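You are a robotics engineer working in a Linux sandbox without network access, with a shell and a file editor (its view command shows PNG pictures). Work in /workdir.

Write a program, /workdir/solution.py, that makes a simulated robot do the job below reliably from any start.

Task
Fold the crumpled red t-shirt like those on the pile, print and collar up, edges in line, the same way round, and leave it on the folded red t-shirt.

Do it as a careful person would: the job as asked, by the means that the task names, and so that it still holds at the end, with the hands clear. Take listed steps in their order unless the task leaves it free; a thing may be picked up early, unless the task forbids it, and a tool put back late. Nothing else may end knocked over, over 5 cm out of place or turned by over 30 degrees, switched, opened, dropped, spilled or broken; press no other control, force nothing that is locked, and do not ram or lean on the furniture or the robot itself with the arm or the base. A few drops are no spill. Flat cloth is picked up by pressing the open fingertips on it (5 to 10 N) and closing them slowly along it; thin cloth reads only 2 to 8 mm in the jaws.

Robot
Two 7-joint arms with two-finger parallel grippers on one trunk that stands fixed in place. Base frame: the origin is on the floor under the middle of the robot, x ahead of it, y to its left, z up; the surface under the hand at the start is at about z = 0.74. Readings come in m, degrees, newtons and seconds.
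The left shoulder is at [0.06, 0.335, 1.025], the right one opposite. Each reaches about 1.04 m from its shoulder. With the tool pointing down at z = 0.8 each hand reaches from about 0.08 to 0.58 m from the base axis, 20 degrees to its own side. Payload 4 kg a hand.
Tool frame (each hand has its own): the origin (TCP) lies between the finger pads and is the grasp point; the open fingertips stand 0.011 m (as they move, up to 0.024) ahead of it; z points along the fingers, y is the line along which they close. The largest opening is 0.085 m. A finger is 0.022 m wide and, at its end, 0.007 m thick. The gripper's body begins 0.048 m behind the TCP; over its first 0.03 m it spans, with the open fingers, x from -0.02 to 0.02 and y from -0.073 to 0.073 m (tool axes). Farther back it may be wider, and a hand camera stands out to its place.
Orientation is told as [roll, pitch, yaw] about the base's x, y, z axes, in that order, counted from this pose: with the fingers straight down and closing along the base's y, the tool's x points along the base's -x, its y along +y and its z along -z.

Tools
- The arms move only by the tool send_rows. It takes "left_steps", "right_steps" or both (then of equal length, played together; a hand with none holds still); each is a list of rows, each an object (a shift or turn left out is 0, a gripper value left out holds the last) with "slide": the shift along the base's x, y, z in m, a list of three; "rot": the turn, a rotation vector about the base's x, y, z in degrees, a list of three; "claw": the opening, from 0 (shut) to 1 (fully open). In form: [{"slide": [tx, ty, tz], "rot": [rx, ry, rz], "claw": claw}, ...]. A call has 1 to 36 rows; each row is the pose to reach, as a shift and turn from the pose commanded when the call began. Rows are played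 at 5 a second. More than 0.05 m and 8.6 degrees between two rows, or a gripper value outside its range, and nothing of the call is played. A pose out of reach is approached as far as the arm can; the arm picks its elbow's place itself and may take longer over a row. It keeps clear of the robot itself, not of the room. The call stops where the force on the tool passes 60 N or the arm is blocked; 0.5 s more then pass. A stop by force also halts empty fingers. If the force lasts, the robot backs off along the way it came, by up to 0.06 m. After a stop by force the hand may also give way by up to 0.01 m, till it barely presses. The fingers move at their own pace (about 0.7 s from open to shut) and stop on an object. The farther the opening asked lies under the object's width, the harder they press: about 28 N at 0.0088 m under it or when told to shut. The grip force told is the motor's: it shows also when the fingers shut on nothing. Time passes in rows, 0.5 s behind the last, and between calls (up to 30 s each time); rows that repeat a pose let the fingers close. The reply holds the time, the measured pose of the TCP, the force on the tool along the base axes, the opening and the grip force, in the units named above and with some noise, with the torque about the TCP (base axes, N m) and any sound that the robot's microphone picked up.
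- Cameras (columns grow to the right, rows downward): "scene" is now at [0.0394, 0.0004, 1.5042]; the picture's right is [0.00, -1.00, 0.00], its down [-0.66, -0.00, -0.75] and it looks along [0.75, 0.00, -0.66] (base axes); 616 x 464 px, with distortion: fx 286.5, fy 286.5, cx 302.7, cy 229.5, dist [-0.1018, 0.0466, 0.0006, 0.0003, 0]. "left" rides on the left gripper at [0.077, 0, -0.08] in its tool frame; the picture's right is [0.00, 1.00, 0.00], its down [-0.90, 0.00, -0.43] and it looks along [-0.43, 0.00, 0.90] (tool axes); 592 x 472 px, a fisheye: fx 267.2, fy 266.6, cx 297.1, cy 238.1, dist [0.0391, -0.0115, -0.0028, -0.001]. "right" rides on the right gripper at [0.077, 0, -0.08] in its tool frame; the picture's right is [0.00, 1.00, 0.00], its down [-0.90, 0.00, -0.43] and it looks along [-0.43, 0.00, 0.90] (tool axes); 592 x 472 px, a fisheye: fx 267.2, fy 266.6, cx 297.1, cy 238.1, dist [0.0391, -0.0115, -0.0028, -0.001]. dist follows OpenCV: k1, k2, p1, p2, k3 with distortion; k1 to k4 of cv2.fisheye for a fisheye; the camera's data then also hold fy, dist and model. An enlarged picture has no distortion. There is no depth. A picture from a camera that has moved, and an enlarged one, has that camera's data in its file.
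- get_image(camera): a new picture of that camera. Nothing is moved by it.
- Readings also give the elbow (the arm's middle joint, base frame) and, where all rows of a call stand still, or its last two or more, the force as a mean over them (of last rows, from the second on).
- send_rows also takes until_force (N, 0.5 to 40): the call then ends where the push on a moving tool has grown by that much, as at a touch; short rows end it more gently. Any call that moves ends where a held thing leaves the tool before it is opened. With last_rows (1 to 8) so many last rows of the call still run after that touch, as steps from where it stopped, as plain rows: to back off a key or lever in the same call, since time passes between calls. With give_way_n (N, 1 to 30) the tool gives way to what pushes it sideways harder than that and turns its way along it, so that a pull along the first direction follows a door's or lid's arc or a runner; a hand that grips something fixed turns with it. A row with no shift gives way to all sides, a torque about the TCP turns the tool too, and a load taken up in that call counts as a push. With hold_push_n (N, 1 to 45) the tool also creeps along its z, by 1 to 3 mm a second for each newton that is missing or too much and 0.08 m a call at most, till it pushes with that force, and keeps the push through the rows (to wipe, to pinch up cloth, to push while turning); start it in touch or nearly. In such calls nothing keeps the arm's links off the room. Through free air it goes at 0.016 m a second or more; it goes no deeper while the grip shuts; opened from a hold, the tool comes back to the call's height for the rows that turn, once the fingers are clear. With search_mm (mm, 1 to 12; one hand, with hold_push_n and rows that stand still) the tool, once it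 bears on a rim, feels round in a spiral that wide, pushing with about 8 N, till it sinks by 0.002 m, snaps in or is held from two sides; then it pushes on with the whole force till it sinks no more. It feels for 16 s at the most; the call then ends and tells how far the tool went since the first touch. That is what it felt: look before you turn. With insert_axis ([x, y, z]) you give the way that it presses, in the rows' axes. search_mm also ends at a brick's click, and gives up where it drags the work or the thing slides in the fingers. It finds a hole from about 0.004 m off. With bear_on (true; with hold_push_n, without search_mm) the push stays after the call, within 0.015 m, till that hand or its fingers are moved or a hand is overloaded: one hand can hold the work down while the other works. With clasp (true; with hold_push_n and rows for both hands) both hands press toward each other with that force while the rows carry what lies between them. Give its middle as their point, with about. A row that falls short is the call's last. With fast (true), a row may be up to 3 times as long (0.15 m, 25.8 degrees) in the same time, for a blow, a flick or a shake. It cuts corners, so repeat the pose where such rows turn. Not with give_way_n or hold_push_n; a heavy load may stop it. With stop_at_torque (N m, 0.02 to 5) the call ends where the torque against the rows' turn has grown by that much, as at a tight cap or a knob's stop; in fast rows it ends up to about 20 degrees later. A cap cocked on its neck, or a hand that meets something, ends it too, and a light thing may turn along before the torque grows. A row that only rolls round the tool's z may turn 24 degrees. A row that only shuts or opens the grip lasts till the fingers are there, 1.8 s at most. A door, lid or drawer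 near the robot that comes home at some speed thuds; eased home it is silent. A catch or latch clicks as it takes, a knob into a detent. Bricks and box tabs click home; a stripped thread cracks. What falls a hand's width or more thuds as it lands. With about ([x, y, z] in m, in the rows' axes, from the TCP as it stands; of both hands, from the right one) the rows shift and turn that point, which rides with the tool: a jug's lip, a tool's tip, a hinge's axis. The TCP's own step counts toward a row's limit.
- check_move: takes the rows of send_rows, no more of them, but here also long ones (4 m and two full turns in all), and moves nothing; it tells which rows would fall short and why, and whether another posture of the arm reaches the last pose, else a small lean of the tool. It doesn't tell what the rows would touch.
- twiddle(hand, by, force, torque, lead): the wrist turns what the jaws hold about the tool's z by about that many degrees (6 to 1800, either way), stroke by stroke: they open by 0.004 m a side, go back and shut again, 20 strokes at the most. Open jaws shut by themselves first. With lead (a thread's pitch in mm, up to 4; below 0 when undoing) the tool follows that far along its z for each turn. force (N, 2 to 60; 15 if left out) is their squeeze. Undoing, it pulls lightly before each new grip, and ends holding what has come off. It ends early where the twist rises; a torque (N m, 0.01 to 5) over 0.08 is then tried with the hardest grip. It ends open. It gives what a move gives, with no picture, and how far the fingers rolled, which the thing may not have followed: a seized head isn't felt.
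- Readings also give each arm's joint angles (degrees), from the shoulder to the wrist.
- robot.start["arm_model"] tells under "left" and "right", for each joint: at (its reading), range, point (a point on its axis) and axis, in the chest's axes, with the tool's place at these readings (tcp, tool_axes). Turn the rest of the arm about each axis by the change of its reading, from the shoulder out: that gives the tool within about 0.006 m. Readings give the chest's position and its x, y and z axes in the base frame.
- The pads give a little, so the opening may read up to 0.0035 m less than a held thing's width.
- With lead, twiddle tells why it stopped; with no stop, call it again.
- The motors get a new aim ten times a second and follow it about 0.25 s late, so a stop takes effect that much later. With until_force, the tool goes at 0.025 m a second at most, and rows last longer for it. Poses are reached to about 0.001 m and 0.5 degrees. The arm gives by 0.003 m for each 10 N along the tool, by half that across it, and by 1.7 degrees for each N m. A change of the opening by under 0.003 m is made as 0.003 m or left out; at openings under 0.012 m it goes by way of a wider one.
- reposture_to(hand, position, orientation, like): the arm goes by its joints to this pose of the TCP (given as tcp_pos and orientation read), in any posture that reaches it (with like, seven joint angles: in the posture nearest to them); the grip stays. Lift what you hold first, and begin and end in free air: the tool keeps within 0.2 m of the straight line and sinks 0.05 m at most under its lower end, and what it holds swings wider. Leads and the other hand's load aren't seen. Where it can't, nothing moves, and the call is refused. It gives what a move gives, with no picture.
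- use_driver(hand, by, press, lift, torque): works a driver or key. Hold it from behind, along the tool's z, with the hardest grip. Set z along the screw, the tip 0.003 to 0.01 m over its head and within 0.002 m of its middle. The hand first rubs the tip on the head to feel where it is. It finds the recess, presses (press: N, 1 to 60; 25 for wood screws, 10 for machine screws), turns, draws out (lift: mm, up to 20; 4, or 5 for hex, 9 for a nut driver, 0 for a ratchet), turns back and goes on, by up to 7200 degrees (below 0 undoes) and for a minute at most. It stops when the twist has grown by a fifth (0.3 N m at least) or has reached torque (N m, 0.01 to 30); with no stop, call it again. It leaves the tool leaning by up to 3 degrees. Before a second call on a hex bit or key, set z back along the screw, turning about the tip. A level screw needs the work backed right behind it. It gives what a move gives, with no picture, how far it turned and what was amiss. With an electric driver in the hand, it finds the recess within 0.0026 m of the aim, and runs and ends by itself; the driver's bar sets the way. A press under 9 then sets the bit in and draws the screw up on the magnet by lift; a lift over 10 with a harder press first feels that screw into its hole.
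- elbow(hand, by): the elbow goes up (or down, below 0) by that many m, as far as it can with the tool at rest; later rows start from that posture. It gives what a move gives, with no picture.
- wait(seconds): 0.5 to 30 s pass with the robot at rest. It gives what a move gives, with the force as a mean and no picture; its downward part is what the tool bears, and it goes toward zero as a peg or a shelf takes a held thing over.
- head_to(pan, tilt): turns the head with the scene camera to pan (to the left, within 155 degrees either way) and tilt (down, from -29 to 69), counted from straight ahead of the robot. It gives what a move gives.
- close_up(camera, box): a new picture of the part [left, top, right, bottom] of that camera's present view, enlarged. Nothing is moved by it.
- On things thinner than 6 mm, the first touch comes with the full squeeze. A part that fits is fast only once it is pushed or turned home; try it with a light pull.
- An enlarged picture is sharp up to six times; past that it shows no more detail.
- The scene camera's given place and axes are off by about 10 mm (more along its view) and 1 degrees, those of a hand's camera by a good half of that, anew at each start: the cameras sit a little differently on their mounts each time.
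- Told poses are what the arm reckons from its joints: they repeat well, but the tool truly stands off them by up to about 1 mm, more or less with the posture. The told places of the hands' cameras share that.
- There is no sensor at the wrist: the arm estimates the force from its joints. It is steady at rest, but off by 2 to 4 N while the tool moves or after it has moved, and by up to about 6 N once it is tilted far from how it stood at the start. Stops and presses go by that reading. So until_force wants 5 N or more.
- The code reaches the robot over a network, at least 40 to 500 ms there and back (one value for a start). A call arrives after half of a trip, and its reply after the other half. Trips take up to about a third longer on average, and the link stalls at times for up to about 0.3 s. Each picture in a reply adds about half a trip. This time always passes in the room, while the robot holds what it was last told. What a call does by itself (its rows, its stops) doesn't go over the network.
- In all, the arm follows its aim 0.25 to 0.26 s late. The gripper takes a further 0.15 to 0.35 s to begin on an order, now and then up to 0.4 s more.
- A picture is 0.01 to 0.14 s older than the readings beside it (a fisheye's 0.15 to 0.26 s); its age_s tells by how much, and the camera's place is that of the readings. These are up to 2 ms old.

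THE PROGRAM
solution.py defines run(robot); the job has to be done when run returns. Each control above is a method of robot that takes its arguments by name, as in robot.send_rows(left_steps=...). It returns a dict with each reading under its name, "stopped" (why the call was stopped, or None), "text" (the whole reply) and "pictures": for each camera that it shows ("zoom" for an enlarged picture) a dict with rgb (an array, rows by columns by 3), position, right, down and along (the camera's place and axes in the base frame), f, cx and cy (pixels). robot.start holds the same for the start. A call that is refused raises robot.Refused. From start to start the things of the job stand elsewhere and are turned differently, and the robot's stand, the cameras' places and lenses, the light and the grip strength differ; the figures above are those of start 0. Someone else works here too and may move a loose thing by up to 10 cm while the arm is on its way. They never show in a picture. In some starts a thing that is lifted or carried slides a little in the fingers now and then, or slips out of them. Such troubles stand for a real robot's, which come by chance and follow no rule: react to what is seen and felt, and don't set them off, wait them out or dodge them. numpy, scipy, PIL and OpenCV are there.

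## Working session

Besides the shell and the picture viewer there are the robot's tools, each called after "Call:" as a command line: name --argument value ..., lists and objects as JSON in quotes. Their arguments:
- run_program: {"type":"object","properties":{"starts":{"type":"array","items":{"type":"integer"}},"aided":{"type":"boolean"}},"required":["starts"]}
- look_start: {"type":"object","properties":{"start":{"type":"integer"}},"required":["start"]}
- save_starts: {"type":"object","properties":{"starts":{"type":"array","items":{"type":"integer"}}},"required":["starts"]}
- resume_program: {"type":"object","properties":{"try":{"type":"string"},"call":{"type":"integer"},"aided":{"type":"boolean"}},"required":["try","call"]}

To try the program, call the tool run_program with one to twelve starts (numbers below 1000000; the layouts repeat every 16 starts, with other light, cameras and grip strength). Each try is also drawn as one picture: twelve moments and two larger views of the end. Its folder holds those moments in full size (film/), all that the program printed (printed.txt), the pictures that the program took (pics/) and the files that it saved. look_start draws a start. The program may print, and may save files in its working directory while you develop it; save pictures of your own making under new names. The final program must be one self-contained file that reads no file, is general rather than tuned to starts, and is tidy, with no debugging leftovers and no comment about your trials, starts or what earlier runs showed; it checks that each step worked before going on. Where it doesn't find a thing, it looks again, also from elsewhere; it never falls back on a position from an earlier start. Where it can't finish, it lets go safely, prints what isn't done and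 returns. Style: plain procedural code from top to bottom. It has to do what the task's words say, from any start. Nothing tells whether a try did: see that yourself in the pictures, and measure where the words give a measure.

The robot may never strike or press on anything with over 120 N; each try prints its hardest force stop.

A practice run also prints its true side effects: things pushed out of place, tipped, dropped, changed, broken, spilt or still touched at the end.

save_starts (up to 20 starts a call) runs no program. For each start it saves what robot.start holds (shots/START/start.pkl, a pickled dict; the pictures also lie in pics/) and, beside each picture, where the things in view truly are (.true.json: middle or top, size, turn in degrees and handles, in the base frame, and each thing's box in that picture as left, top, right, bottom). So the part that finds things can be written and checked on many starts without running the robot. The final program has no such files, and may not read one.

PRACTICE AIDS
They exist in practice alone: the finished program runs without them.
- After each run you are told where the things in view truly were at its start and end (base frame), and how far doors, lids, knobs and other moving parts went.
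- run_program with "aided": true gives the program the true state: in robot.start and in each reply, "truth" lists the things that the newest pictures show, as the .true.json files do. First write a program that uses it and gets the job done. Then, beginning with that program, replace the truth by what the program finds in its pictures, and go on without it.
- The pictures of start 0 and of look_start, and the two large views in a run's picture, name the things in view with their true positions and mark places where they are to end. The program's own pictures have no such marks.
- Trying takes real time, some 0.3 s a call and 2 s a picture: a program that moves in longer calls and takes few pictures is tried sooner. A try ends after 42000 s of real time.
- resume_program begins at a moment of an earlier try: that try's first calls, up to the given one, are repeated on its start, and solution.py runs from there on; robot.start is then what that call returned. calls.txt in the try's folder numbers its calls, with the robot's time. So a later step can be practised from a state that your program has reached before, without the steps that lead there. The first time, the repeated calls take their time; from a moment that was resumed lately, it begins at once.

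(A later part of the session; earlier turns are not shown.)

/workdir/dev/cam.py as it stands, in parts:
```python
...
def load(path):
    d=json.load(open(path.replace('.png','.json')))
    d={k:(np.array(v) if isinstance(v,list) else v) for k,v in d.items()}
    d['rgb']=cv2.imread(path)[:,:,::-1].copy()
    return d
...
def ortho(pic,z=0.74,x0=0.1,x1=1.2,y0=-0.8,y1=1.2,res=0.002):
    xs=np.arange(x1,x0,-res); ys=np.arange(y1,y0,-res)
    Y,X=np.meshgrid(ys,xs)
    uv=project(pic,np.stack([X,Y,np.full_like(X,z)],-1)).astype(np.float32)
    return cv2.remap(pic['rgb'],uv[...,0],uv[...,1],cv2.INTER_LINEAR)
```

```bash
cd /workdir; cat dev/e5.py; cat dev/kin.py dev/mock.py dev/strip.py dev/mont.py
```

```text
BASE = dict(route='D', lay=-1, side='par', short=0.0, arc=0.8, zend=0.012, claw=0.42, roll=30, sweep=0.04, open=0.35, hemfold='two', carry='perp', bite=0.02)
VARIANTS = {
    579: {},
    544: dict(side='perp', roll=0, hemfold='one', carry='par'),
    516: dict(lay=1, hemfold='one'),
    601: dict(route='S', carry='par'),
    533: dict(route='S', lay=1, side='perp', roll=20),
    560: dict(arc=0.5, roll=45, sweep=0.02, bite=0.03),
    526: dict(side='perp', roll=30, bite=0.012),
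    588: dict(lay=1, arc=0.6, roll=15, sweep=0.06, carry='par'),
    627: dict(),
    490: dict(route='S', roll=45, sweep=0.0, bite=0.03),
    548: dict(lay=1, side='perp', roll=0, sweep=0.06, open=0.2),
    502: dict(route='H', roll=30),
}


def corners():
    snap('scene')
    return np.array(truth()['own_corners'])[:, :2]


def hang_and_lay(yc, span, xfrom, xto, drop, slant=0.0, stretch=0.0):
    def two(x, z):
        return {h: np.array([x + SIDE[h] * slant, yc + SIDE[h] * span / 2, z]) for h in SIDE}
    up = {h: tip_of(h) + [0, 0, 0.12] for h in SIDE}
    top = TABLE + drop + 0.03
    xm = np.clip(xfrom, 0.42, 0.62)
    lean = {h: np.array([0, -20.0 * SIDE[h]]) for h in SIDE}
    yaws = {h: fold180(0, S['cmd'][h][3]) if abs(fold180(S['cmd'][h][3])) < 45 else fold180(90, S['cmd'][h][3]) for h in SIDE}
    carry({h: [up[h], two(xm, top)[h]] for h in SIDE}, yaws=yaws, leans=lean, tag='hang', hold=2)
    head(np.degrees(np.arctan2(yc, 0.55)), 48)
    snap('scene')
    s = np.sign(xto - xfrom)
    way = [two(xfrom, top), two(xfrom + s * 0.03, top - 0.09), two(xfrom * 0.4 + xto * 0.6, TABLE + drop * 0.3), two(xto, TABLE + 0.02)]
    carry({h: [w[h] for w in way] for h in SIDE}, leans={h: [lean[h] * f for f in (1, 1, 0.5, 0)] for h in SIDE}, tag='lay')


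def run(robot):
    init(robot)
    t = truth()
    c = np.array(t['centre'])
    V = dict(BASE, **VARIANTS[int(round(c[0] * 1000))])
    log(V)
    pile = truth('red pile')
    edge = pile['top'][0] - 0.25
    yc = min(-0.05, pile['top'][1] - 0.43)
    xc = max(0.5, edge + 0.2)
    tip = np.array(t['corners'][1])[:2]
    d = unit(c[:2] - tip)
    g = grip_at('right', tip + d * 0.02, [-d[1], d[0]])
    move(left=pose(0.45, 0.35, 1.1, 0), right=tips(g[0] + [0, 0, 0.14], g[1], claw=0.5), tag='above', fast=True, step=0.1, ang=22)
    pinch({'right': g}, 0.5)
    move(right=[at('right', dz=0.18), pose(xc, yc + 0.05, 1.22, 45, (20, 20))], tag='lift', hold=1)
    move(right=[pose(xc, yc + 0.05, 1.14, 60, (10, 20)), pose(xc, yc - 0.15, 0.88, 90, (0, 30)), pose(xc, yc - 0.32, 0.79, 90, (0, 30))], tag='lay')
    own = corners()
    held = tip_of('right')[:2]
    far = np.linalg.norm(own - held, axis=1)
    k = np.argmax(far[:2]) if V['route'] == 'D' else 2 + np.argmax(far[2:])
    d = unit(held - own[k])
    pinch({'left': grip_at('left', own[k] + d * 0.014, [-d[1], d[0]])})
    x0 = max(0.35, edge + 0.05)
    hang_and_lay(yc, 0.46 if V['route'] == 'D' else 0.43, x0 + 0.33, x0, 0.33)
    release({h: np.array([-0.01, 0.03 * SIDE[h]]) for h in SIDE})
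    own = corners()
    if V['route'] == 'H':
        hl, hr = sorted(own[:2], key=lambda p: -p[1])
        e = unit(hl - hr); n = np.array([e[1], -e[0]])
        pinch({'left': grip_at('left', hl - e * 0.015 - n * 0.014, e), 'right': grip_at('right', hr + e * 0.015 - n * 0.014, e)})
        hang_and_lay(yc, 0.27, x0 + 0.42, x0 - 0.02, 0.41)
        release({h: np.array([-0.03, 0.0]) for h in SIDE})
        park(['left'])
        overhead('right', x0 + 0.22, yc)
        own = corners()
    hem = own[np.argmax(own[:2, 1])]
    sl = own[2 + np.argmax(own[2:, 1])]
    e = unit(sl - hem)
    centre = np.array(truth()['centre'][:2])
    n = np.array([-e[1], e[0]]); n *= np.sign(n @ (centre - hem))
    ph, ps = hem + e * 0.016 + n * 0.012, sl - e * 0.016 + n * 0.010
    if V['route'] == 'D':
        who = {'left': ph, 'right': ps}
    else:
        a, b = sorted([ph, ps], key=lambda p: p[0])
        who = {'left': b, 'right': a}
    hem_hand = 'left' if who['left'] is ph else 'right'
    cl = e if V['side'] == 'par' or V['route'] != 'D' else n
    pinch({h: grip_at(h, p, cl, lean=0 if V['route'] == 'D' or h == 'left' else 35, toward=np.array([0, 1.0])) for h, p in who.items()}, V['claw'])
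    if V['route'] != 'D':
        up = {h: tip_of(h) + [0, 0, 0.2] for h in SIDE}
        mid = np.array([xc + 0.03, yc, TABLE + 0.42])
        a0 = heading(up['left'] - up['right'])
        ways = {h: [up[h]] + [mid + SIDE[h] * 0.14 * np.array([np.cos(np.radians(a)), np.sin(np.radians(a)), 0]) for a in np.linspace(a0, 90, 4)[1:]] for h in SIDE}
        carry(ways, yaws={h: S['cmd'][h][3] + 90 - a0 for h in SIDE}, leans={h: [S['cmd'][h][4:6]] * 4 for h in SIDE}, tag='turn')
    s = V['lay']
    xb = max(0.47, edge + 0.16) if s < 0 else max(0.53, edge + 0.27)
    slant = SIDE[hem_hand] * -s * 0.04
    hang_and_lay(yc + SIDE[hem_hand] * 0.04, 0.28, xb - s * 0.27, xb + s * 0.185, 0.46, slant)
    own = corners()
    hp = tip_of(hem_hand)[:2]
    order = np.argsort(np.linalg.norm(own[:2] - hp, axis=1))
    hem_far = own[order[1]]
    sl_far = own[2 + np.argmax(np.linalg.norm(own[2:] - tip_of(OTHER[hem_hand])[:2], axis=1))]
    neck = np.array(truth()['neck'][:2])
    v = unit(hem_far - own[order[0]])
    u = np.array([-v[1], v[0]]); u *= np.sign(u @ (neck - hem_far))
    o = hem_far - v * 0.155
    log('frame', o, u, v, 'sleeve', (sl_far - o) @ u, (sl_far - o) @ v, 'neck', (neck - o) @ u, (neck - o) @ v)
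    fold_over(o - v * 0.09, v, {h: tip_of(h)[:2] for h in SIDE}, V)
    park([hem_hand]); overhead(OTHER[hem_hand], xb + 0.03, yc, 1.02)
    own = corners()
    hem_far = own[order[1]]
    sl_far = own[2 + np.argmax((own[2:] - o) @ v)]
    pts = {hem_hand: hem_far + u * 0.016 - v * 0.013, OTHER[hem_hand]: sl_far - u * 0.012 - v * 0.022}
    pinch({h: grip_at(h, p, u if V['side'] == 'par' or p[0] > 0.72 else v) for h, p in pts.items()}, V['claw'])
    fold_over(o + v * 0.09, -v, pts, V)
    park([hem_hand]); overhead(OTHER[hem_hand], xb + 0.03, yc, 1.02)
    if V['hemfold'] == 'two':
        vf = v * np.sign(v[0])
        pts = {'right': o + u * 0.014 + vf * 0.072, 'left': o + u * 0.014 - vf * 0.072}
        grips = {h: grip_at(h, p, v, lean=30, toward=np.array([0, -SIDE[h]])) for h, p in pts.items()}
        pinch(grips, V['claw'])
        fold_over(o + u * 0.188, u, pts, V, leans={h: [grips[h][2]] * 8 for h in pts}, zend=0.022)
    else:
        park([OTHER[hem_hand]])
        pts = {hem_hand: o + u * 0.014}
        pinch({hem_hand: grip_at(hem_hand, pts[hem_hand], u)}, V['claw'])
        fold_over(o + u * 0.188, u, pts, V, zend=0.022)
    park(['right']); overhead('left', xb + 0.03, yc, 1.02)
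    p = o + u * (0.188 + V['bite'])
    g = grip_at('left', p, u if V['carry'] == 'perp' else v, z=0.003)
    ang = (180 - heading(u) + 180) % 360 - 180
    g = (g[0], fold180(g[1], -ang / 2 - 20), g[2])
    pinch({'left': g}, 0.65)
    px, py, pz = pile['top']
    a = np.radians(pile['yaw'] + 90); f = np.array([np.cos(a), np.sin(a), 0]); top = np.array([px, py, pz])
    carry({'left': [np.r_[p + u * 0.05, TABLE + 0.1], np.r_[p + u * 0.15, TABLE + 0.3]]}, tag='lift')
    carry({'left': [top + f * 0.12 + [0, 0, 0.25]]}, yaws={'left': g[1] + ang + np.degrees(a)}, tag='over', hold=2)
    head(25, 50); snap('scene')
    carry({'left': [top + f * 0.125 + [0, 0, 0.2], top + f * 0.06 + [0, 0, 0.15], top - f * 0.03 + [0, 0, 0.08], top - f * (0.11 - V['bite']) + [0, 0, 0.012]]}, tag='place', step=0.03)
    snap('scene')
    release({'left': -f[:2] * 0.03}, 0.5)
    overhead('left', px + 0.02, py, 1.02)
    snap('scene')
    log(truth())
import numpy as np, pickle
from scipy.spatial.transform import Rotation
from scipy.optimize import least_squares
DOWN = np.diag([-1.0, 1.0, -1.0])
def turn(yaw=0.0, pitch=0.0, roll=0.0):
    return Rotation.from_euler('xyz', [roll, pitch, yaw], degrees=True)
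st=pickle.load(open('/workdir/shots/0/start.pkl','rb'))
M=st['arm_model']; CH=np.array(st['chest position'])
def rot(a,t):
    K=np.array([[0,-a[2],a[1]],[a[2],0,-a[0]],[-a[1],a[0],0]])
    return np.eye(3)+np.sin(t)*K+(1-np.cos(t))*K@K
def fk(h,q,full=False):
    m=M[h]; R=np.eye(3); t=np.zeros(3); pts=[];ax=[]
    for i in range(7):
        a=np.array(m['axis'][i]); a=a/np.linalg.norm(a); p=np.array(m['point'][i])
        pts.append(R@p+t+CH); ax.append(R@a)
        Ri=rot(a,np.radians(q[i]-m['at'][i]))
        t=t+R@(p-Ri@p); R=R@Ri
    P=R@np.array(m['tcp'])+t+CH; A=R@np.array(m['tool_axes']).T
    return (P,A,np.array(pts),np.array(ax)) if full else (P,A)
def ik(h,p,r,q0,it=60,margin=2):
    lim=np.array(M[h]['range'],float); q=np.array(q0,float); T=r.as_matrix()@DOWN
    for _ in range(it):
        P,A,pts,ax=fk(h,q,True)
        e=np.r_[p-P,0.3*Rotation.from_matrix(T@A.T).as_rotvec()]
        if np.linalg.norm(e)<1e-3: break
        J=np.vstack([np.cross(ax,P-pts).T,0.3*ax.T])
        free=np.ones(7,bool)
        for k in range(3):
            Jf=J*free
            dq=np.degrees(Jf.T@np.linalg.solve(Jf@Jf.T+1e-3*np.eye(6),e))
            dq*=min(1,15/np.abs(dq).max())
            bad=((q+dq<lim[:,0]+margin)|(q+dq>lim[:,1]-margin))&free
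            if not bad.any(): break
            q[bad]=np.clip(q+dq,lim[:,0]+margin,lim[:,1]-margin)[bad]
            free&=~bad
        q=np.clip(q+dq*free,lim[:,0]+margin,lim[:,1]-margin)
    return q,np.linalg.norm(e)
if __name__=='__main__':
    print(fk('right',[-20.8, 55.1, -39.9, 90.0, 42.8, 51.0, 145.0]))
    for h,q0 in (('right',[10,30,0,90,0,60,90]),('left',[10,30,0,90,0,60,90])):
        print(h,fk(h,q0,True)[:3])
    for name,z,r in (('down',0.75,turn(-90)),('down',1.1,turn(-90)),('down',1.2,turn(-90)),('p45',0.75,turn(0,-45)*turn(-90)),('p45',1.3,turn(0,-45)*turn(-90)),('p45',1.4,turn(0,-45)*turn(-90)),('p90',1.4,turn(0,-90)*turn(-90))):
        print(name,z)
        for x in np.arange(1.0,0.15,-0.1):
            s=''
            for y in np.arange(0.6,-0.61,-0.1):
                a=np.degrees(np.arctan2(y+0.335,x-0.06))
                q,e=ik('right',np.array([x,y,z]),r,[a,30,0,90,0,50,60])
                s+=' #' if e<2e-3 else ' .'
            print('%.1f'%x,s)
"""Kinematic stand-in: checks row limits and reach with the local arm model."""
import sys, json, pickle, numpy as np, runpy, os
from scipy.spatial.transform import Rotation
sys.path.insert(0,'/workdir/dev')
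import kin
class Mock:
    class Refused(Exception): pass
    def __init__(s,n,truth_fn=None):
        s.start=pickle.load(open(f'/workdir/shots/{n}/start.pkl','rb'))
        s.start['truth']=json.load(open(f'/workdir/shots/{n}/pics/000_scene.true.json'))['things']
        s.r=dict(s.start); s.tf=truth_fn; s.n=0
        s.R={h:Rotation.from_euler('xyz',s.r[h+'_orientation'],degrees=True) for h in('left','right')}
        s.P={h:np.array(s.r[h+'_tcp_pos']) for h in s.R}
        s.q={h:np.array(s.r[h+'_joint angles']) for h in s.R}
    def send_rows(s,**k):
        s.r=dict(s.r); s.r['text']=''; s.n+=1
        for h in s.R:
            rows=k.get(h+'_steps')
            if not rows: continue
            assert len(rows)<=36
            p,r=s.P[h],s.R[h]; f=3 if k.get('fast') else 1; worst=0
            for i,row in enumerate(rows):
                p1=s.P[h]+row.get('slide',[0,0,0]); r1=Rotation.from_rotvec(row.get('rot',[0,0,0]),degrees=True)*s.R[h]
                assert np.linalg.norm(p1-p)<=0.05*f and np.degrees((r1*r.inv()).magnitude())<=8.6*f,(h,i)
                p,r=p1,r1
                s.q[h],e=kin.ik(h,p,r,s.q[h])
                if e>max(worst,0.004): worst=e; msg=f'SHORT call {s.n} {h} row {i} by {e:.3f} at {p.round(3)} q={s.q[h].round()}'
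            if worst: print(msg); s.r['text']+=msg+'\n'
            s.P[h],s.R[h]=p,r
            s.r[h+'_tcp_pos']=p.tolist(); s.r[h+'_orientation']=r.as_euler('xyz',degrees=True).tolist(); s.r[h+'_joint angles']=s.q[h].tolist()
            nrow=len(rows)
        s.r['t']+=0.2*nrow+0.8
        return s.r
    def head_to(s,**k): return s.r
    def get_image(s,camera):
        if s.tf: s.tf(s,camera)
        return s.r
"""strip.py RUN starts idxs [w]: one row per start; picture indices after the three start pictures."""
import sys, glob, cv2, numpy as np
from cam import *
run=sys.argv[1]; starts=sys.argv[2].split(','); idx=[int(i) for i in sys.argv[3].split(',')]; W=int(sys.argv[4]) if len(sys.argv)>4 else 200
def crop(f,W):
    p=load(f); im=p['rgb'].astype(int)
    red=((im[...,0]>1.6*im[...,1])&(im[...,0]>1.6*im[...,2])&(im[...,0]>70)).astype(np.uint8)
    red=cv2.morphologyEx(red,cv2.MORPH_OPEN,np.ones((3,3)))
    n,l,st,c=cv2.connectedComponentsWithStats(red)
    h,w=red.shape
    if n<2: cx,cy,s=w/2,h/2,h
    else:
        k=1+np.argmax(st[1:,4]); x,y,a,b,_=st[k]; cx,cy,s=x+a/2,y+b/2,max(a,b,90)*1.3
    M=np.array([[W/s,0,W/2-cx*W/s],[0,W/s,W/2-cy*W/s]])
    return cv2.warpAffine(p['rgb'][:,:,::-1],M,(W,W),flags=cv2.INTER_CUBIC)
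rows=[]
for s in starts:
    fs=sorted(glob.glob(f'../runs/{run}_start{s}/pics/*.png'))[3:]
    row=[]
    for i in idx:
        im=crop(fs[i],W) if -len(fs)<=i<len(fs) else np.zeros((W,W,3),np.uint8)
        if -len(fs)<=i<len(fs): cv2.putText(im,s+':'+fs[i].split('/')[-1][:5],(2,11),0,0.4,(0,255,255),1)
        row.append(im)
    rows.append(np.hstack(row))
cv2.imwrite('/tmp/m.png',np.vstack(rows))
import sys, cv2, numpy as np
def mont(files, out='/tmp/m.png', cols=3, w=500):
    ims=[]
    for f in files:
        im=cv2.imread(f) if isinstance(f,str) else f
        h=int(w*0.78)
        s=min(w/im.shape[1],h/im.shape[0])
        im=cv2.resize(im,None,fx=s,fy=s,interpolation=cv2.INTER_AREA if s<1 else cv2.INTER_CUBIC)
        c=np.zeros((h,w,3),np.uint8); c[:im.shape[0],:im.shape[1]]=im[:h,:w]
        if isinstance(f,str): cv2.putText(c,'/'.join(p for p in f.split('/')[-3:] if p!='pics')[:-4],(3,12),0,0.42,(0,255,255),1)
        ims.append(c)
    while len(ims)%cols: ims.append(np.zeros_like(ims[0]))
    cv2.imwrite(out,np.vstack([np.hstack(ims[i:i+cols]) for i in range(0,len(ims),cols)]))
if __name__=='__main__':
    mont(sys.argv[3:],cols=int(sys.argv[1]),w=int(sys.argv[2]))
```

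```bash
cd /workdir/dev; ls ../runs/007_start15/pics ../runs/007_start2/pics | grep png; cat ../runs/007_start15/calls.txt | cut -c1-150 | head -60; python3 strip.py 007 15,2,1 0,1,2,3,4,5,6,7 190
```

```text
000_left.png
000_right.png
000_scene.png
008_scene.png
014_scene.png
018_scene.png
025_scene.png
032_right.png
033_scene.png
041_scene.png
044_scene.png
051_left.png
052_scene.png
060_left.png
069_left.png
077_scene.png
079_scene.png
082_left.png
083_scene.png
000_left.png
000_right.png
000_scene.png
008_scene.png
015_scene.png
019_scene.png
025_scene.png
028_scene.png
034_right.png
035_scene.png
044_right.png
055_left.png
063_scene.png
065_scene.png
068_left.png
069_scene.png
1 3.6 s send_rows
2 4.6 s send_rows
3 8.4 s send_rows
4 12.2 s send_rows
5 16.2 s send_rows
6 16.5 s get_image
7 18.9 s send_rows
8 21.9 s send_rows
9 25.1 s send_rows
10 26.6 s head_to
11 26.9 s get_image
12 30.9 s send_rows
13 34.0 s send_rows
14 34.3 s get_image
15 37.5 s send_rows
16 41.3 s send_rows
17 45.4 s send_rows
18 46.8 s head_to
19 47.0 s get_image
20 52.8 s send_rows
21 56.0 s send_rows
22 59.0 s send_rows
23 61.5 s send_rows
24 61.8 s get_image
25 62.2 s get_image
26 65.8 s send_rows
27 73.3 s send_rows
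28 78.0 s send_rows
29 79.1 s send_rows
30 80.5 s head_to
31 80.8 s get_image
32 87.0 s send_rows
33 87.3 s get_image
34 90.1 s send_rows
35 94.3 s send_rows
36 97.5 s send_rows
37 99.4 s send_rows
38 99.7 s get_image
39 100.1 s get_image
40 103.3 s send_rows
41 104.3 s send_rows
42 105.3 s send_rows
43 107.9 s send_rows
44 109.4 s send_rows
45 111.0 s send_rows
46 111.3 s get_image
47 113.0 s send_rows
48 114.2 s send_rows
49 117.1 s send_rows
50 120.0 s send_rows
51 122.1 s send_rows
52 123.8 s send_rows
53 124.2 s get_image
54 126.4 s send_rows
55 129.6 s send_rows
56 132.0 s send_rows
57 135.4 s send_rows
58 137.1 s head_to
59 137.4 s get_image
60 141.1 s send_rows
```

View /tmp/m.png

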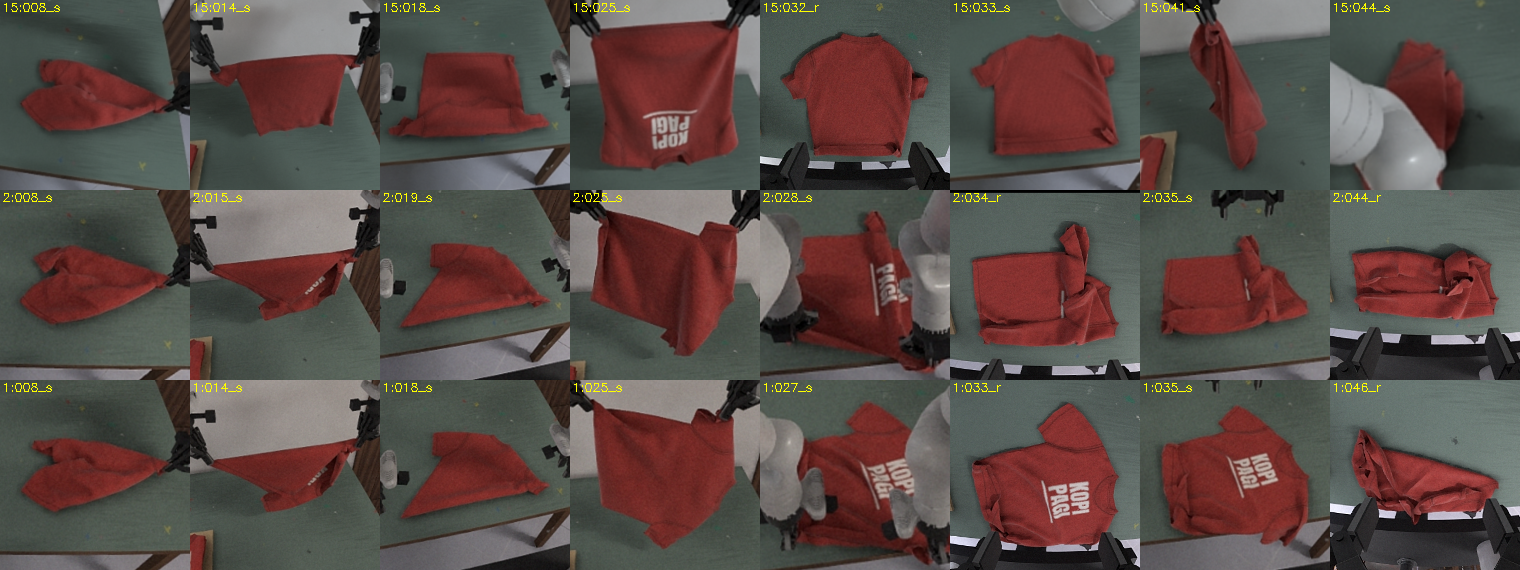

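View /workdir/start0/pics/000_scene.png

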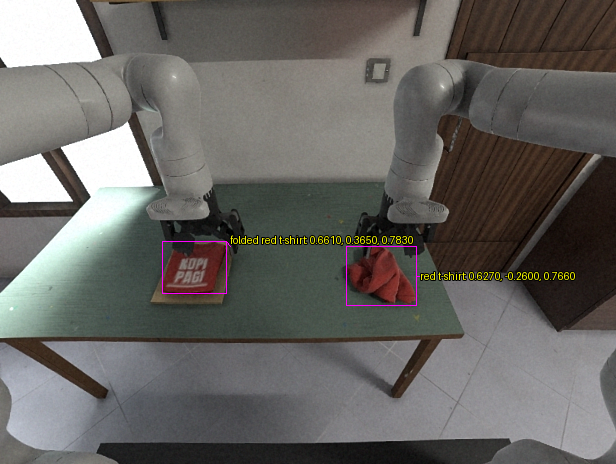

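```bash
cd /workdir/dev; python3 - <<'E'
from cam import *
import cv2
p=load('../runs/007_start15/pics/032_right.png')
o=ortho(p,0.745,0.2,0.85,-0.45,0.2,0.001)[:,:,::-1]
p2=load('../runs/007_start2/pics/068_left.png')
c=p2['position']; print(c)
o2=ortho(p2,0.80,c[0]-0.4,c[0]+0.25,c[1]-0.325,c[1]+0.325,0.001)[:,:,::-1]
cv2.imwrite('/tmp/m.png',np.hstack([o[:650,:650],o2[:650,:650]]))
E
ls ../runs/002_start1/pics ../runs/003_start1/pics | grep png | tr '\n' ' '
```

```text
[0.6121 0.3189 1.0903]
000_left.png 000_right.png 000_scene.png 002_right.png 010_scene.png 000_left.png 000_right.png 000_scene.png 002_left.png 003_right.png 008_right.png 012_scene.png 013_right.png 
```

View /tmp/m.png

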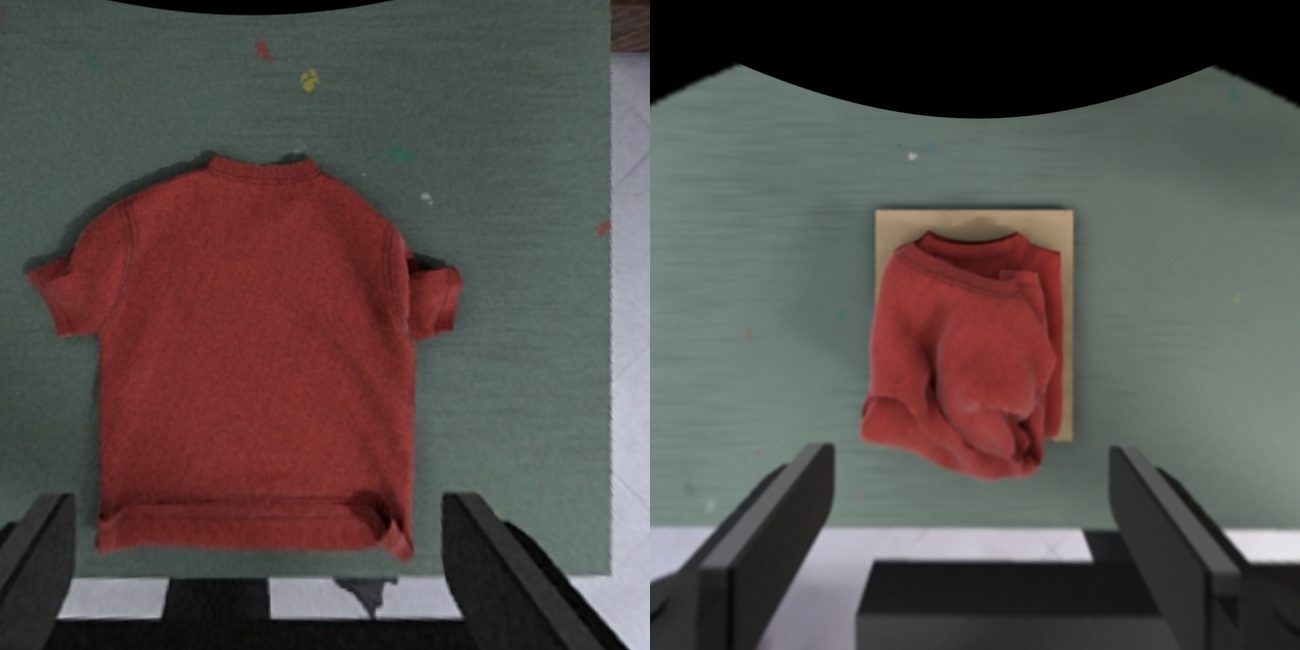

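```bash
cd /workdir; cat > solution.py <<'E'
import time, os
def run(robot):
    t=time.time()
    print('begin', time.strftime('%H:%M:%S'), robot.start['t'])
    robot.wait(seconds=2)
    print('end', time.strftime('%H:%M:%S'))
E
```

```text
(no output)
```

Call:
resume_program --try "007_start15" --call 3 --aided true

```text
start 15: the program ran to its end; ended at 11 s after 1 calls; force stops 0; side effects: kids tee is still touched; picture: runs/008_start15/film.png
truly, at the start (base frame, m): red pile top [0.516, 0.42, 0.794], turned -90.0 degrees; red t-shirt middle [0.502, -0.209, 0.766], its own corners (two of the hem, then the upper outer ends) [[0.493, -0.225, 0.741], [0.555, -0.2, 0.741], [0.594, -0.183, 0.745], [0.42, -0.264, 0.741]], the middle of its top edge [0.616, -0.224, 0.741], 24% lying open; folded red t-shirt middle [0.511, 0.416, 0.783], turned -89.0 degrees; folded red t-shirt middle [0.521, 0.42, 0.762], turned -91.0 degrees; shirt board middle [0.516, 0.42, 0.746], turned -90.0 degrees
truly, at the end (base frame, m): red pile top [0.516, 0.42, 0.794], turned -90.0 degrees; red t-shirt middle [0.502, -0.209, 0.765], its own corners (two of the hem, then the upper outer ends) [[0.493, -0.225, 0.741], [0.555, -0.2, 0.741], [0.594, -0.183, 0.745], [0.427, -0.273, 0.74]], the middle of its top edge [0.615, -0.226, 0.741], 23% lying open; folded red t-shirt middle [0.511, 0.416, 0.783], turned -89.0 degrees; folded red t-shirt middle [0.521, 0.42, 0.762], turned -91.0 degrees; shirt board middle [0.516, 0.42, 0.746], turned -90.0 degrees
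begin 20:36:16 8.4
end 20:36:41
```

Call:
resume_program --try "007_start2" --call 3 --aided true

```text
start 2: the program ran to its end; ended at 11 s after 1 calls; force stops 0; side effects: kids tee is still touched; picture: runs/009_start2/film.png
truly, at the start (base frame, m): red pile top [0.516, 0.32, 0.794], turned -90.0 degrees; red t-shirt middle [0.544, -0.339, 0.766], its own corners (two of the hem, then the upper outer ends) [[0.545, -0.358, 0.741], [0.583, -0.303, 0.741], [0.606, -0.268, 0.745], [0.505, -0.43, 0.741]], the middle of its top edge [0.648, -0.29, 0.741], 24% lying open; folded red t-shirt middle [0.511, 0.316, 0.783], turned -89.0 degrees; folded red t-shirt middle [0.521, 0.32, 0.762], turned -91.0 degrees; shirt board middle [0.516, 0.32, 0.746], turned -90.0 degrees
truly, at the end (base frame, m): red pile top [0.516, 0.32, 0.794], turned -90.0 degrees; red t-shirt middle [0.543, -0.34, 0.765], its own corners (two of the hem, then the upper outer ends) [[0.545, -0.358, 0.741], [0.583, -0.303, 0.741], [0.606, -0.268, 0.746], [0.524, -0.438, 0.741]], the middle of its top edge [0.647, -0.292, 0.741], 23% lying open; folded red t-shirt middle [0.511, 0.316, 0.783], turned -89.0 degrees; folded red t-shirt middle [0.521, 0.32, 0.762], turned -91.0 degrees; shirt board middle [0.516, 0.32, 0.746], turned -90.0 degrees
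begin 20:38:17 8.0
end 20:38:49
```

```bash
cd /workdir/dev; python3 - <<'E'
import json,pickle,numpy as np
for n in range(16):
    T=json.load(open(f'../shots/{n}/pics/000_scene.true.json'))['things']
    s=[t for t in T if t['name']=='red t-shirt'][0]; p=[t for t in T if t['name']=='red pile'][0]
    c=np.array(s['centre']); tip=np.array(s['corners'][1])
    print(n,'heap',s['centre'][:2],'tipdir %.0f'%np.degrees(np.arctan2(*(tip-c)[1::-1])),'pile',p['top'],p['yaw'],'edge %.3f'%(p['top'][0]-0.25))
st=pickle.load(open('../shots/0/start.pkl','rb'))
print(st['arm_model']['left']['range'],st['arm_model']['right']['range'])
print(s)
E
cat t5.py; grep -h -B3 -A1 "meet" ../runs/007*/log.txt | head -40
```

```text
0 heap [0.627, -0.26] tipdir -136 pile [0.666, 0.37, 0.794] -90.0 edge 0.416
1 heap [0.579, -0.314] tipdir -115 pile [0.516, 0.32, 0.794] -90.0 edge 0.266
2 heap [0.544, -0.339] tipdir -108 pile [0.516, 0.32, 0.794] -90.0 edge 0.266
3 heap [0.516, -0.38] tipdir -143 pile [0.516, 0.32, 0.794] -90.0 edge 0.266
4 heap [0.601, -0.26] tipdir -124 pile [0.565, 0.364, 0.794] -92.0 edge 0.315
5 heap [0.533, -0.163] tipdir -118 pile [0.516, 0.52, 0.794] -90.0 edge 0.266
6 heap [0.56, -0.315] tipdir -37 pile [0.516, 0.32, 0.794] -90.0 edge 0.266
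7 heap [0.526, -0.3] tipdir -120 pile [0.566, 0.37, 0.794] -90.0 edge 0.316
8 heap [0.588, -0.369] tipdir -132 pile [0.615, 0.34, 0.794] -98.0 edge 0.365
9 heap [0.527, -0.272] tipdir -123 pile [0.515, 0.288, 0.794] -93.0 edge 0.265
10 heap [0.534, -0.335] tipdir -144 pile [0.516, 0.37, 0.794] -90.0 edge 0.266
11 heap [0.573, -0.181] tipdir -138 pile [0.516, 0.52, 0.794] -90.0 edge 0.266
12 heap [0.49, -0.259] tipdir -130 pile [0.466, 0.37, 0.794] -90.0 edge 0.216
13 heap [0.534, -0.149] tipdir -114 pile [0.516, 0.52, 0.794] -90.0 edge 0.266
14 heap [0.548, -0.3] tipdir -125 pile [0.516, 0.292, 0.794] -95.0 edge 0.266
15 heap [0.502, -0.209] tipdir -141 pile [0.516, 0.42, 0.794] -90.0 edge 0.266
[[-175.0, 175.0], [-126.0, 126.0], [-175.0, 175.0], [2.0, 145.0], [-175.0, 175.0], [-117.0, 117.0], [-175.0, 175.0]] [[-175.0, 175.0], [-126.0, 126.0], [-175.0, 175.0], [2.0, 145.0], [-175.0, 175.0], [-117.0, 117.0], [-175.0, 175.0]]
{'name': 'red t-shirt', 'centre': [0.502, -0.209, 0.766], 'corners': [[0.433, -0.136, 0.771], [0.398, -0.294, 0.747], [0.606, -0.258, 0.748], [0.553, -0.103, 0.745]], 'top_z': 0.813, 'own_corners': [[0.493, -0.225, 0.741], [0.555, -0.2, 0.741], [0.594, -0.183, 0.745], [0.42, -0.264, 0.741]], 'lies_open': 0.24, 'neck': [0.616, -0.224, 0.741], 'box': [365, 204, 432, 278]}
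from mock import *
os.makedirs('/tmp/mk',exist_ok=True); os.chdir('/tmp/mk')
for n in (1,2,3,4,5,6,7,8,0,12,14,15):
    g=runpy.run_path('/workdir/solution.py'); G=g['run'].__globals__
    m=Mock(n); sh=[t for t in m.r['truth'] if t['name']=='red t-shirt'][0]
    V=dict(G['BASE'],**G['VARIANTS'][round(sh['centre'][0]*1000)]); cnt=[0]
    def corners():
        cnt[0]+=1; L=G['tip_of']('left')[:2]; R=G['tip_of']('right')[:2]
        k=cnt[0]-(1 if V['route']=='H' and cnt[0]>3 else 0)
        if cnt[0]==1: own=[R+[-0.02,0.19],R+[0,0.42],R+[0.1,0.38],R]
        elif cnt[0]==2:
            sh['centre']=list((L+R)/2+[0.1,0])
            own=[L+[0.17,-0.22],L,L+[0.29,-0.16],R] if V['route']=='D' else [R+[0.25,0.07],L+[0.25,-0.07],L,R]
        elif cnt[0]==3 and V['route']=='H':
            x=0.35; y=-0.05; own=[[x,y-.155],[x,y+.155],[x+.3,y+.24],[x+.3,y-.24]]; sh['centre']=[x+.2,y]
        elif k==3:
            hh='left' if V['route']!='H' else 'right'; H,Sl=(L,R) if hh=='left' else (R,L); s=-V['lay']; d=-1 if hh=='left' else 1
            own=[H,H+[s*.3,0],Sl,Sl+[s*.46,0]]; sh['neck']=list(H+[s*.145,d*.39]); corners.own=own
        else: own=corners.own
        return np.array(own,float)
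    G['corners']=corners
    print('start',n,V['route'],V['lay']); open('log.txt','w').close()
    g['run'](m); print('  t',round(m.r['t']),'calls',m.n); os.rename('log.txt',f'log{n}.txt')
     l 0.479 -0.090 0.775 0 1 -1 F=[-3.7, -1.6, 9.5] w=0.0076 g=31 q=[67, 60, 46, 75, -45, 62, -15]
[lift] t=117.7 real=2104 stop=
     l 0.479 -0.138 0.867 1 0 -0 F=[-0.9, 0.9, 0.5] w=0.0072 g=29 q=[26, 65, -62, 56, 54, 83, -75]
     ! left hand out of reach, approached as far as the arm can: row 4 (row 4: the arm would meet the other arm; short by 0.041 m and 3.0 degrees)
[over] t=121.4 real=2167 stop=
--
[above] t=103.3 real=1654 stop=
     l 0.643 0.023 0.854 7 0 -2 F=[-1.9, 8.1, 2.2] w=0.0360 g=0 q=[23, 56, -8, 50, 5, 71, -36]
     r 0.565 -0.051 0.869 5 -1 2 F=[1.6, -9.3, -1.3] w=0.0360 g=0 q=[17, 47, -21, 71, 15, 63, -33]
     ! right hand out of reach, approached as far as the arm can: row 5 (row 5: the arm would meet the other arm; short by 0.023 m and 0.0 degrees)
[pinch] t=104.3 real=1655 stop=
     l 0.651 0.028 0.842 7 1 -3 F=[-2.0, 11.8, 6.6] w=0.0360 g=0 q=[22, 58, -8, 50, 4, 69, -36]
     r 0.569 -0.043 0.859 4 -1 2 F=[2.1, -13.8, -3.6] w=0.0360 g=0 q=[17, 48, -21, 70, 14, 63, -34]
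     ! left hand out of reach, approached as far as the arm can: row 1 (row 1: the arm would meet the other arm; short by 0.005 m and 0.0 degrees)
     ! right hand out of reach, approached as far as the arm can: row 1 (row 1: the arm would meet the other arm; short by 0.031 m and 1.0 degrees)
[fold] t=105.3 real=1656 stop=
     l 0.652 0.029 0.840 7 1 -3 F=[-3.5, 12.6, 5.2] w=0.0360 g=0 q=[22, 58, -8, 50, 4, 69, -35]
     r 0.571 -0.040 0.857 4 -1 3 F=[2.1, -14.3, -4.5] w=0.0360 g=0 q=[17, 48, -21, 70, 14, 62, -34]
     ! left hand out of reach, approached as far as the arm can: row 1 (row 1: the arm would meet the other arm; short by 0.01 m and 1.0 degrees)
     ! right hand out of reach, approached as far as the arm can: row 1 (row 1: the arm would meet the other arm; short by 0.035 m and 1.0 degrees)
[release] t=107.9 real=1658 stop=
     l 0.610 0.022 0.850 8 1 -3 F=[-1.4, 12.8, 6.9] w=0.0299 g=0 q=[23, 52, -10, 61, 6, 64, -39]
     r 0.528 -0.046 0.867 4 -1 3 F=[2.4, -16.6, -6.1] w=0.0299 g=0 q=[17, 43, -21, 80, 14, 58, -36]
     ! left hand out of reach, approached as far as the arm can: row 7 (row 7: the arm would meet the other arm; short by 0.011 m and 0.0 degrees)
     ! right hand out of reach, approached as far as the arm can: row 7 (row 7: the arm would meet the other arm; short by 0.009 m and 0.0 degrees)
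[park] t=109.4 real=1659 stop=
     r 0.527 -0.047 0.867 4 -1 2 F=[1.1, -16.1, -5.9] w=0.0360 g=0 q=[17, 43, -21, 80, 13, 59, -36]
     ! right hand out of reach, approached as far as the arm can: row 1 (row 1: the arm would meet the other arm; short by 0.106 m and 1.0 degrees)
[look] t=111.0 real=1660 stop=
     l 0.610 0.022 0.851 8 1 -3 F=[-1.5, 12.8, 7.5] w=0.0847 g=0 q=[23, 52, -10, 61, 6, 64, -39]
     ! left hand out of reach, approached as far as the arm can: row 1 (row 1: the arm would meet the other arm; short by 0.103 m and 4.0 degrees)
   truth left own [[0.616, 0.04, 0.741], [0.5, 0.021, 0.742], [0.443, 0.107, 0.774], [0.687, 0.047, 0.741]] neck [0.492, 0.141, 0.742] open 0.28 top 0.794
[above] t=113.0 real=1663 stop=
     l 0.604 0.029 0.848 6 1 -3 F=[-1.0, 18.5, 4.7] w=0.0357 g=0 q=[23, 51, -10, 63, 6, 63, -38]
     r 0.527 -0.035 0.861 22 0 8 F=[1.3, -21.6, -1.9] w=0.0360 g=0 q=[7, 46, -38, 83, 24, 54, -26]
     ! left hand out of reach, approached as far as the arm can: row 1 (row 1: the arm would meet the other arm; short by 0.042 m and 16.0 degrees)
[pinch] t=114.2 real=1664 stop=
     l 0.583 0.038 0.842 -5 0 -8 F=[14.8, 28.1, 4.0] w=0.0357 g=0 q=[17, 48, -15, 73, 6, 55, -26]
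     r 0.516 -0.025 0.850 36 2 13 F=[-16.8, -28.4, 0.4] w=0.0360 g=0 q=[3, 46, -42, 90, 27, 45, -15]
     ! left hand out of reach, approached as far as the arm can: row 2 (row 2: the arm would meet the other arm; short by 0.008 m and 3.0 degrees)
```

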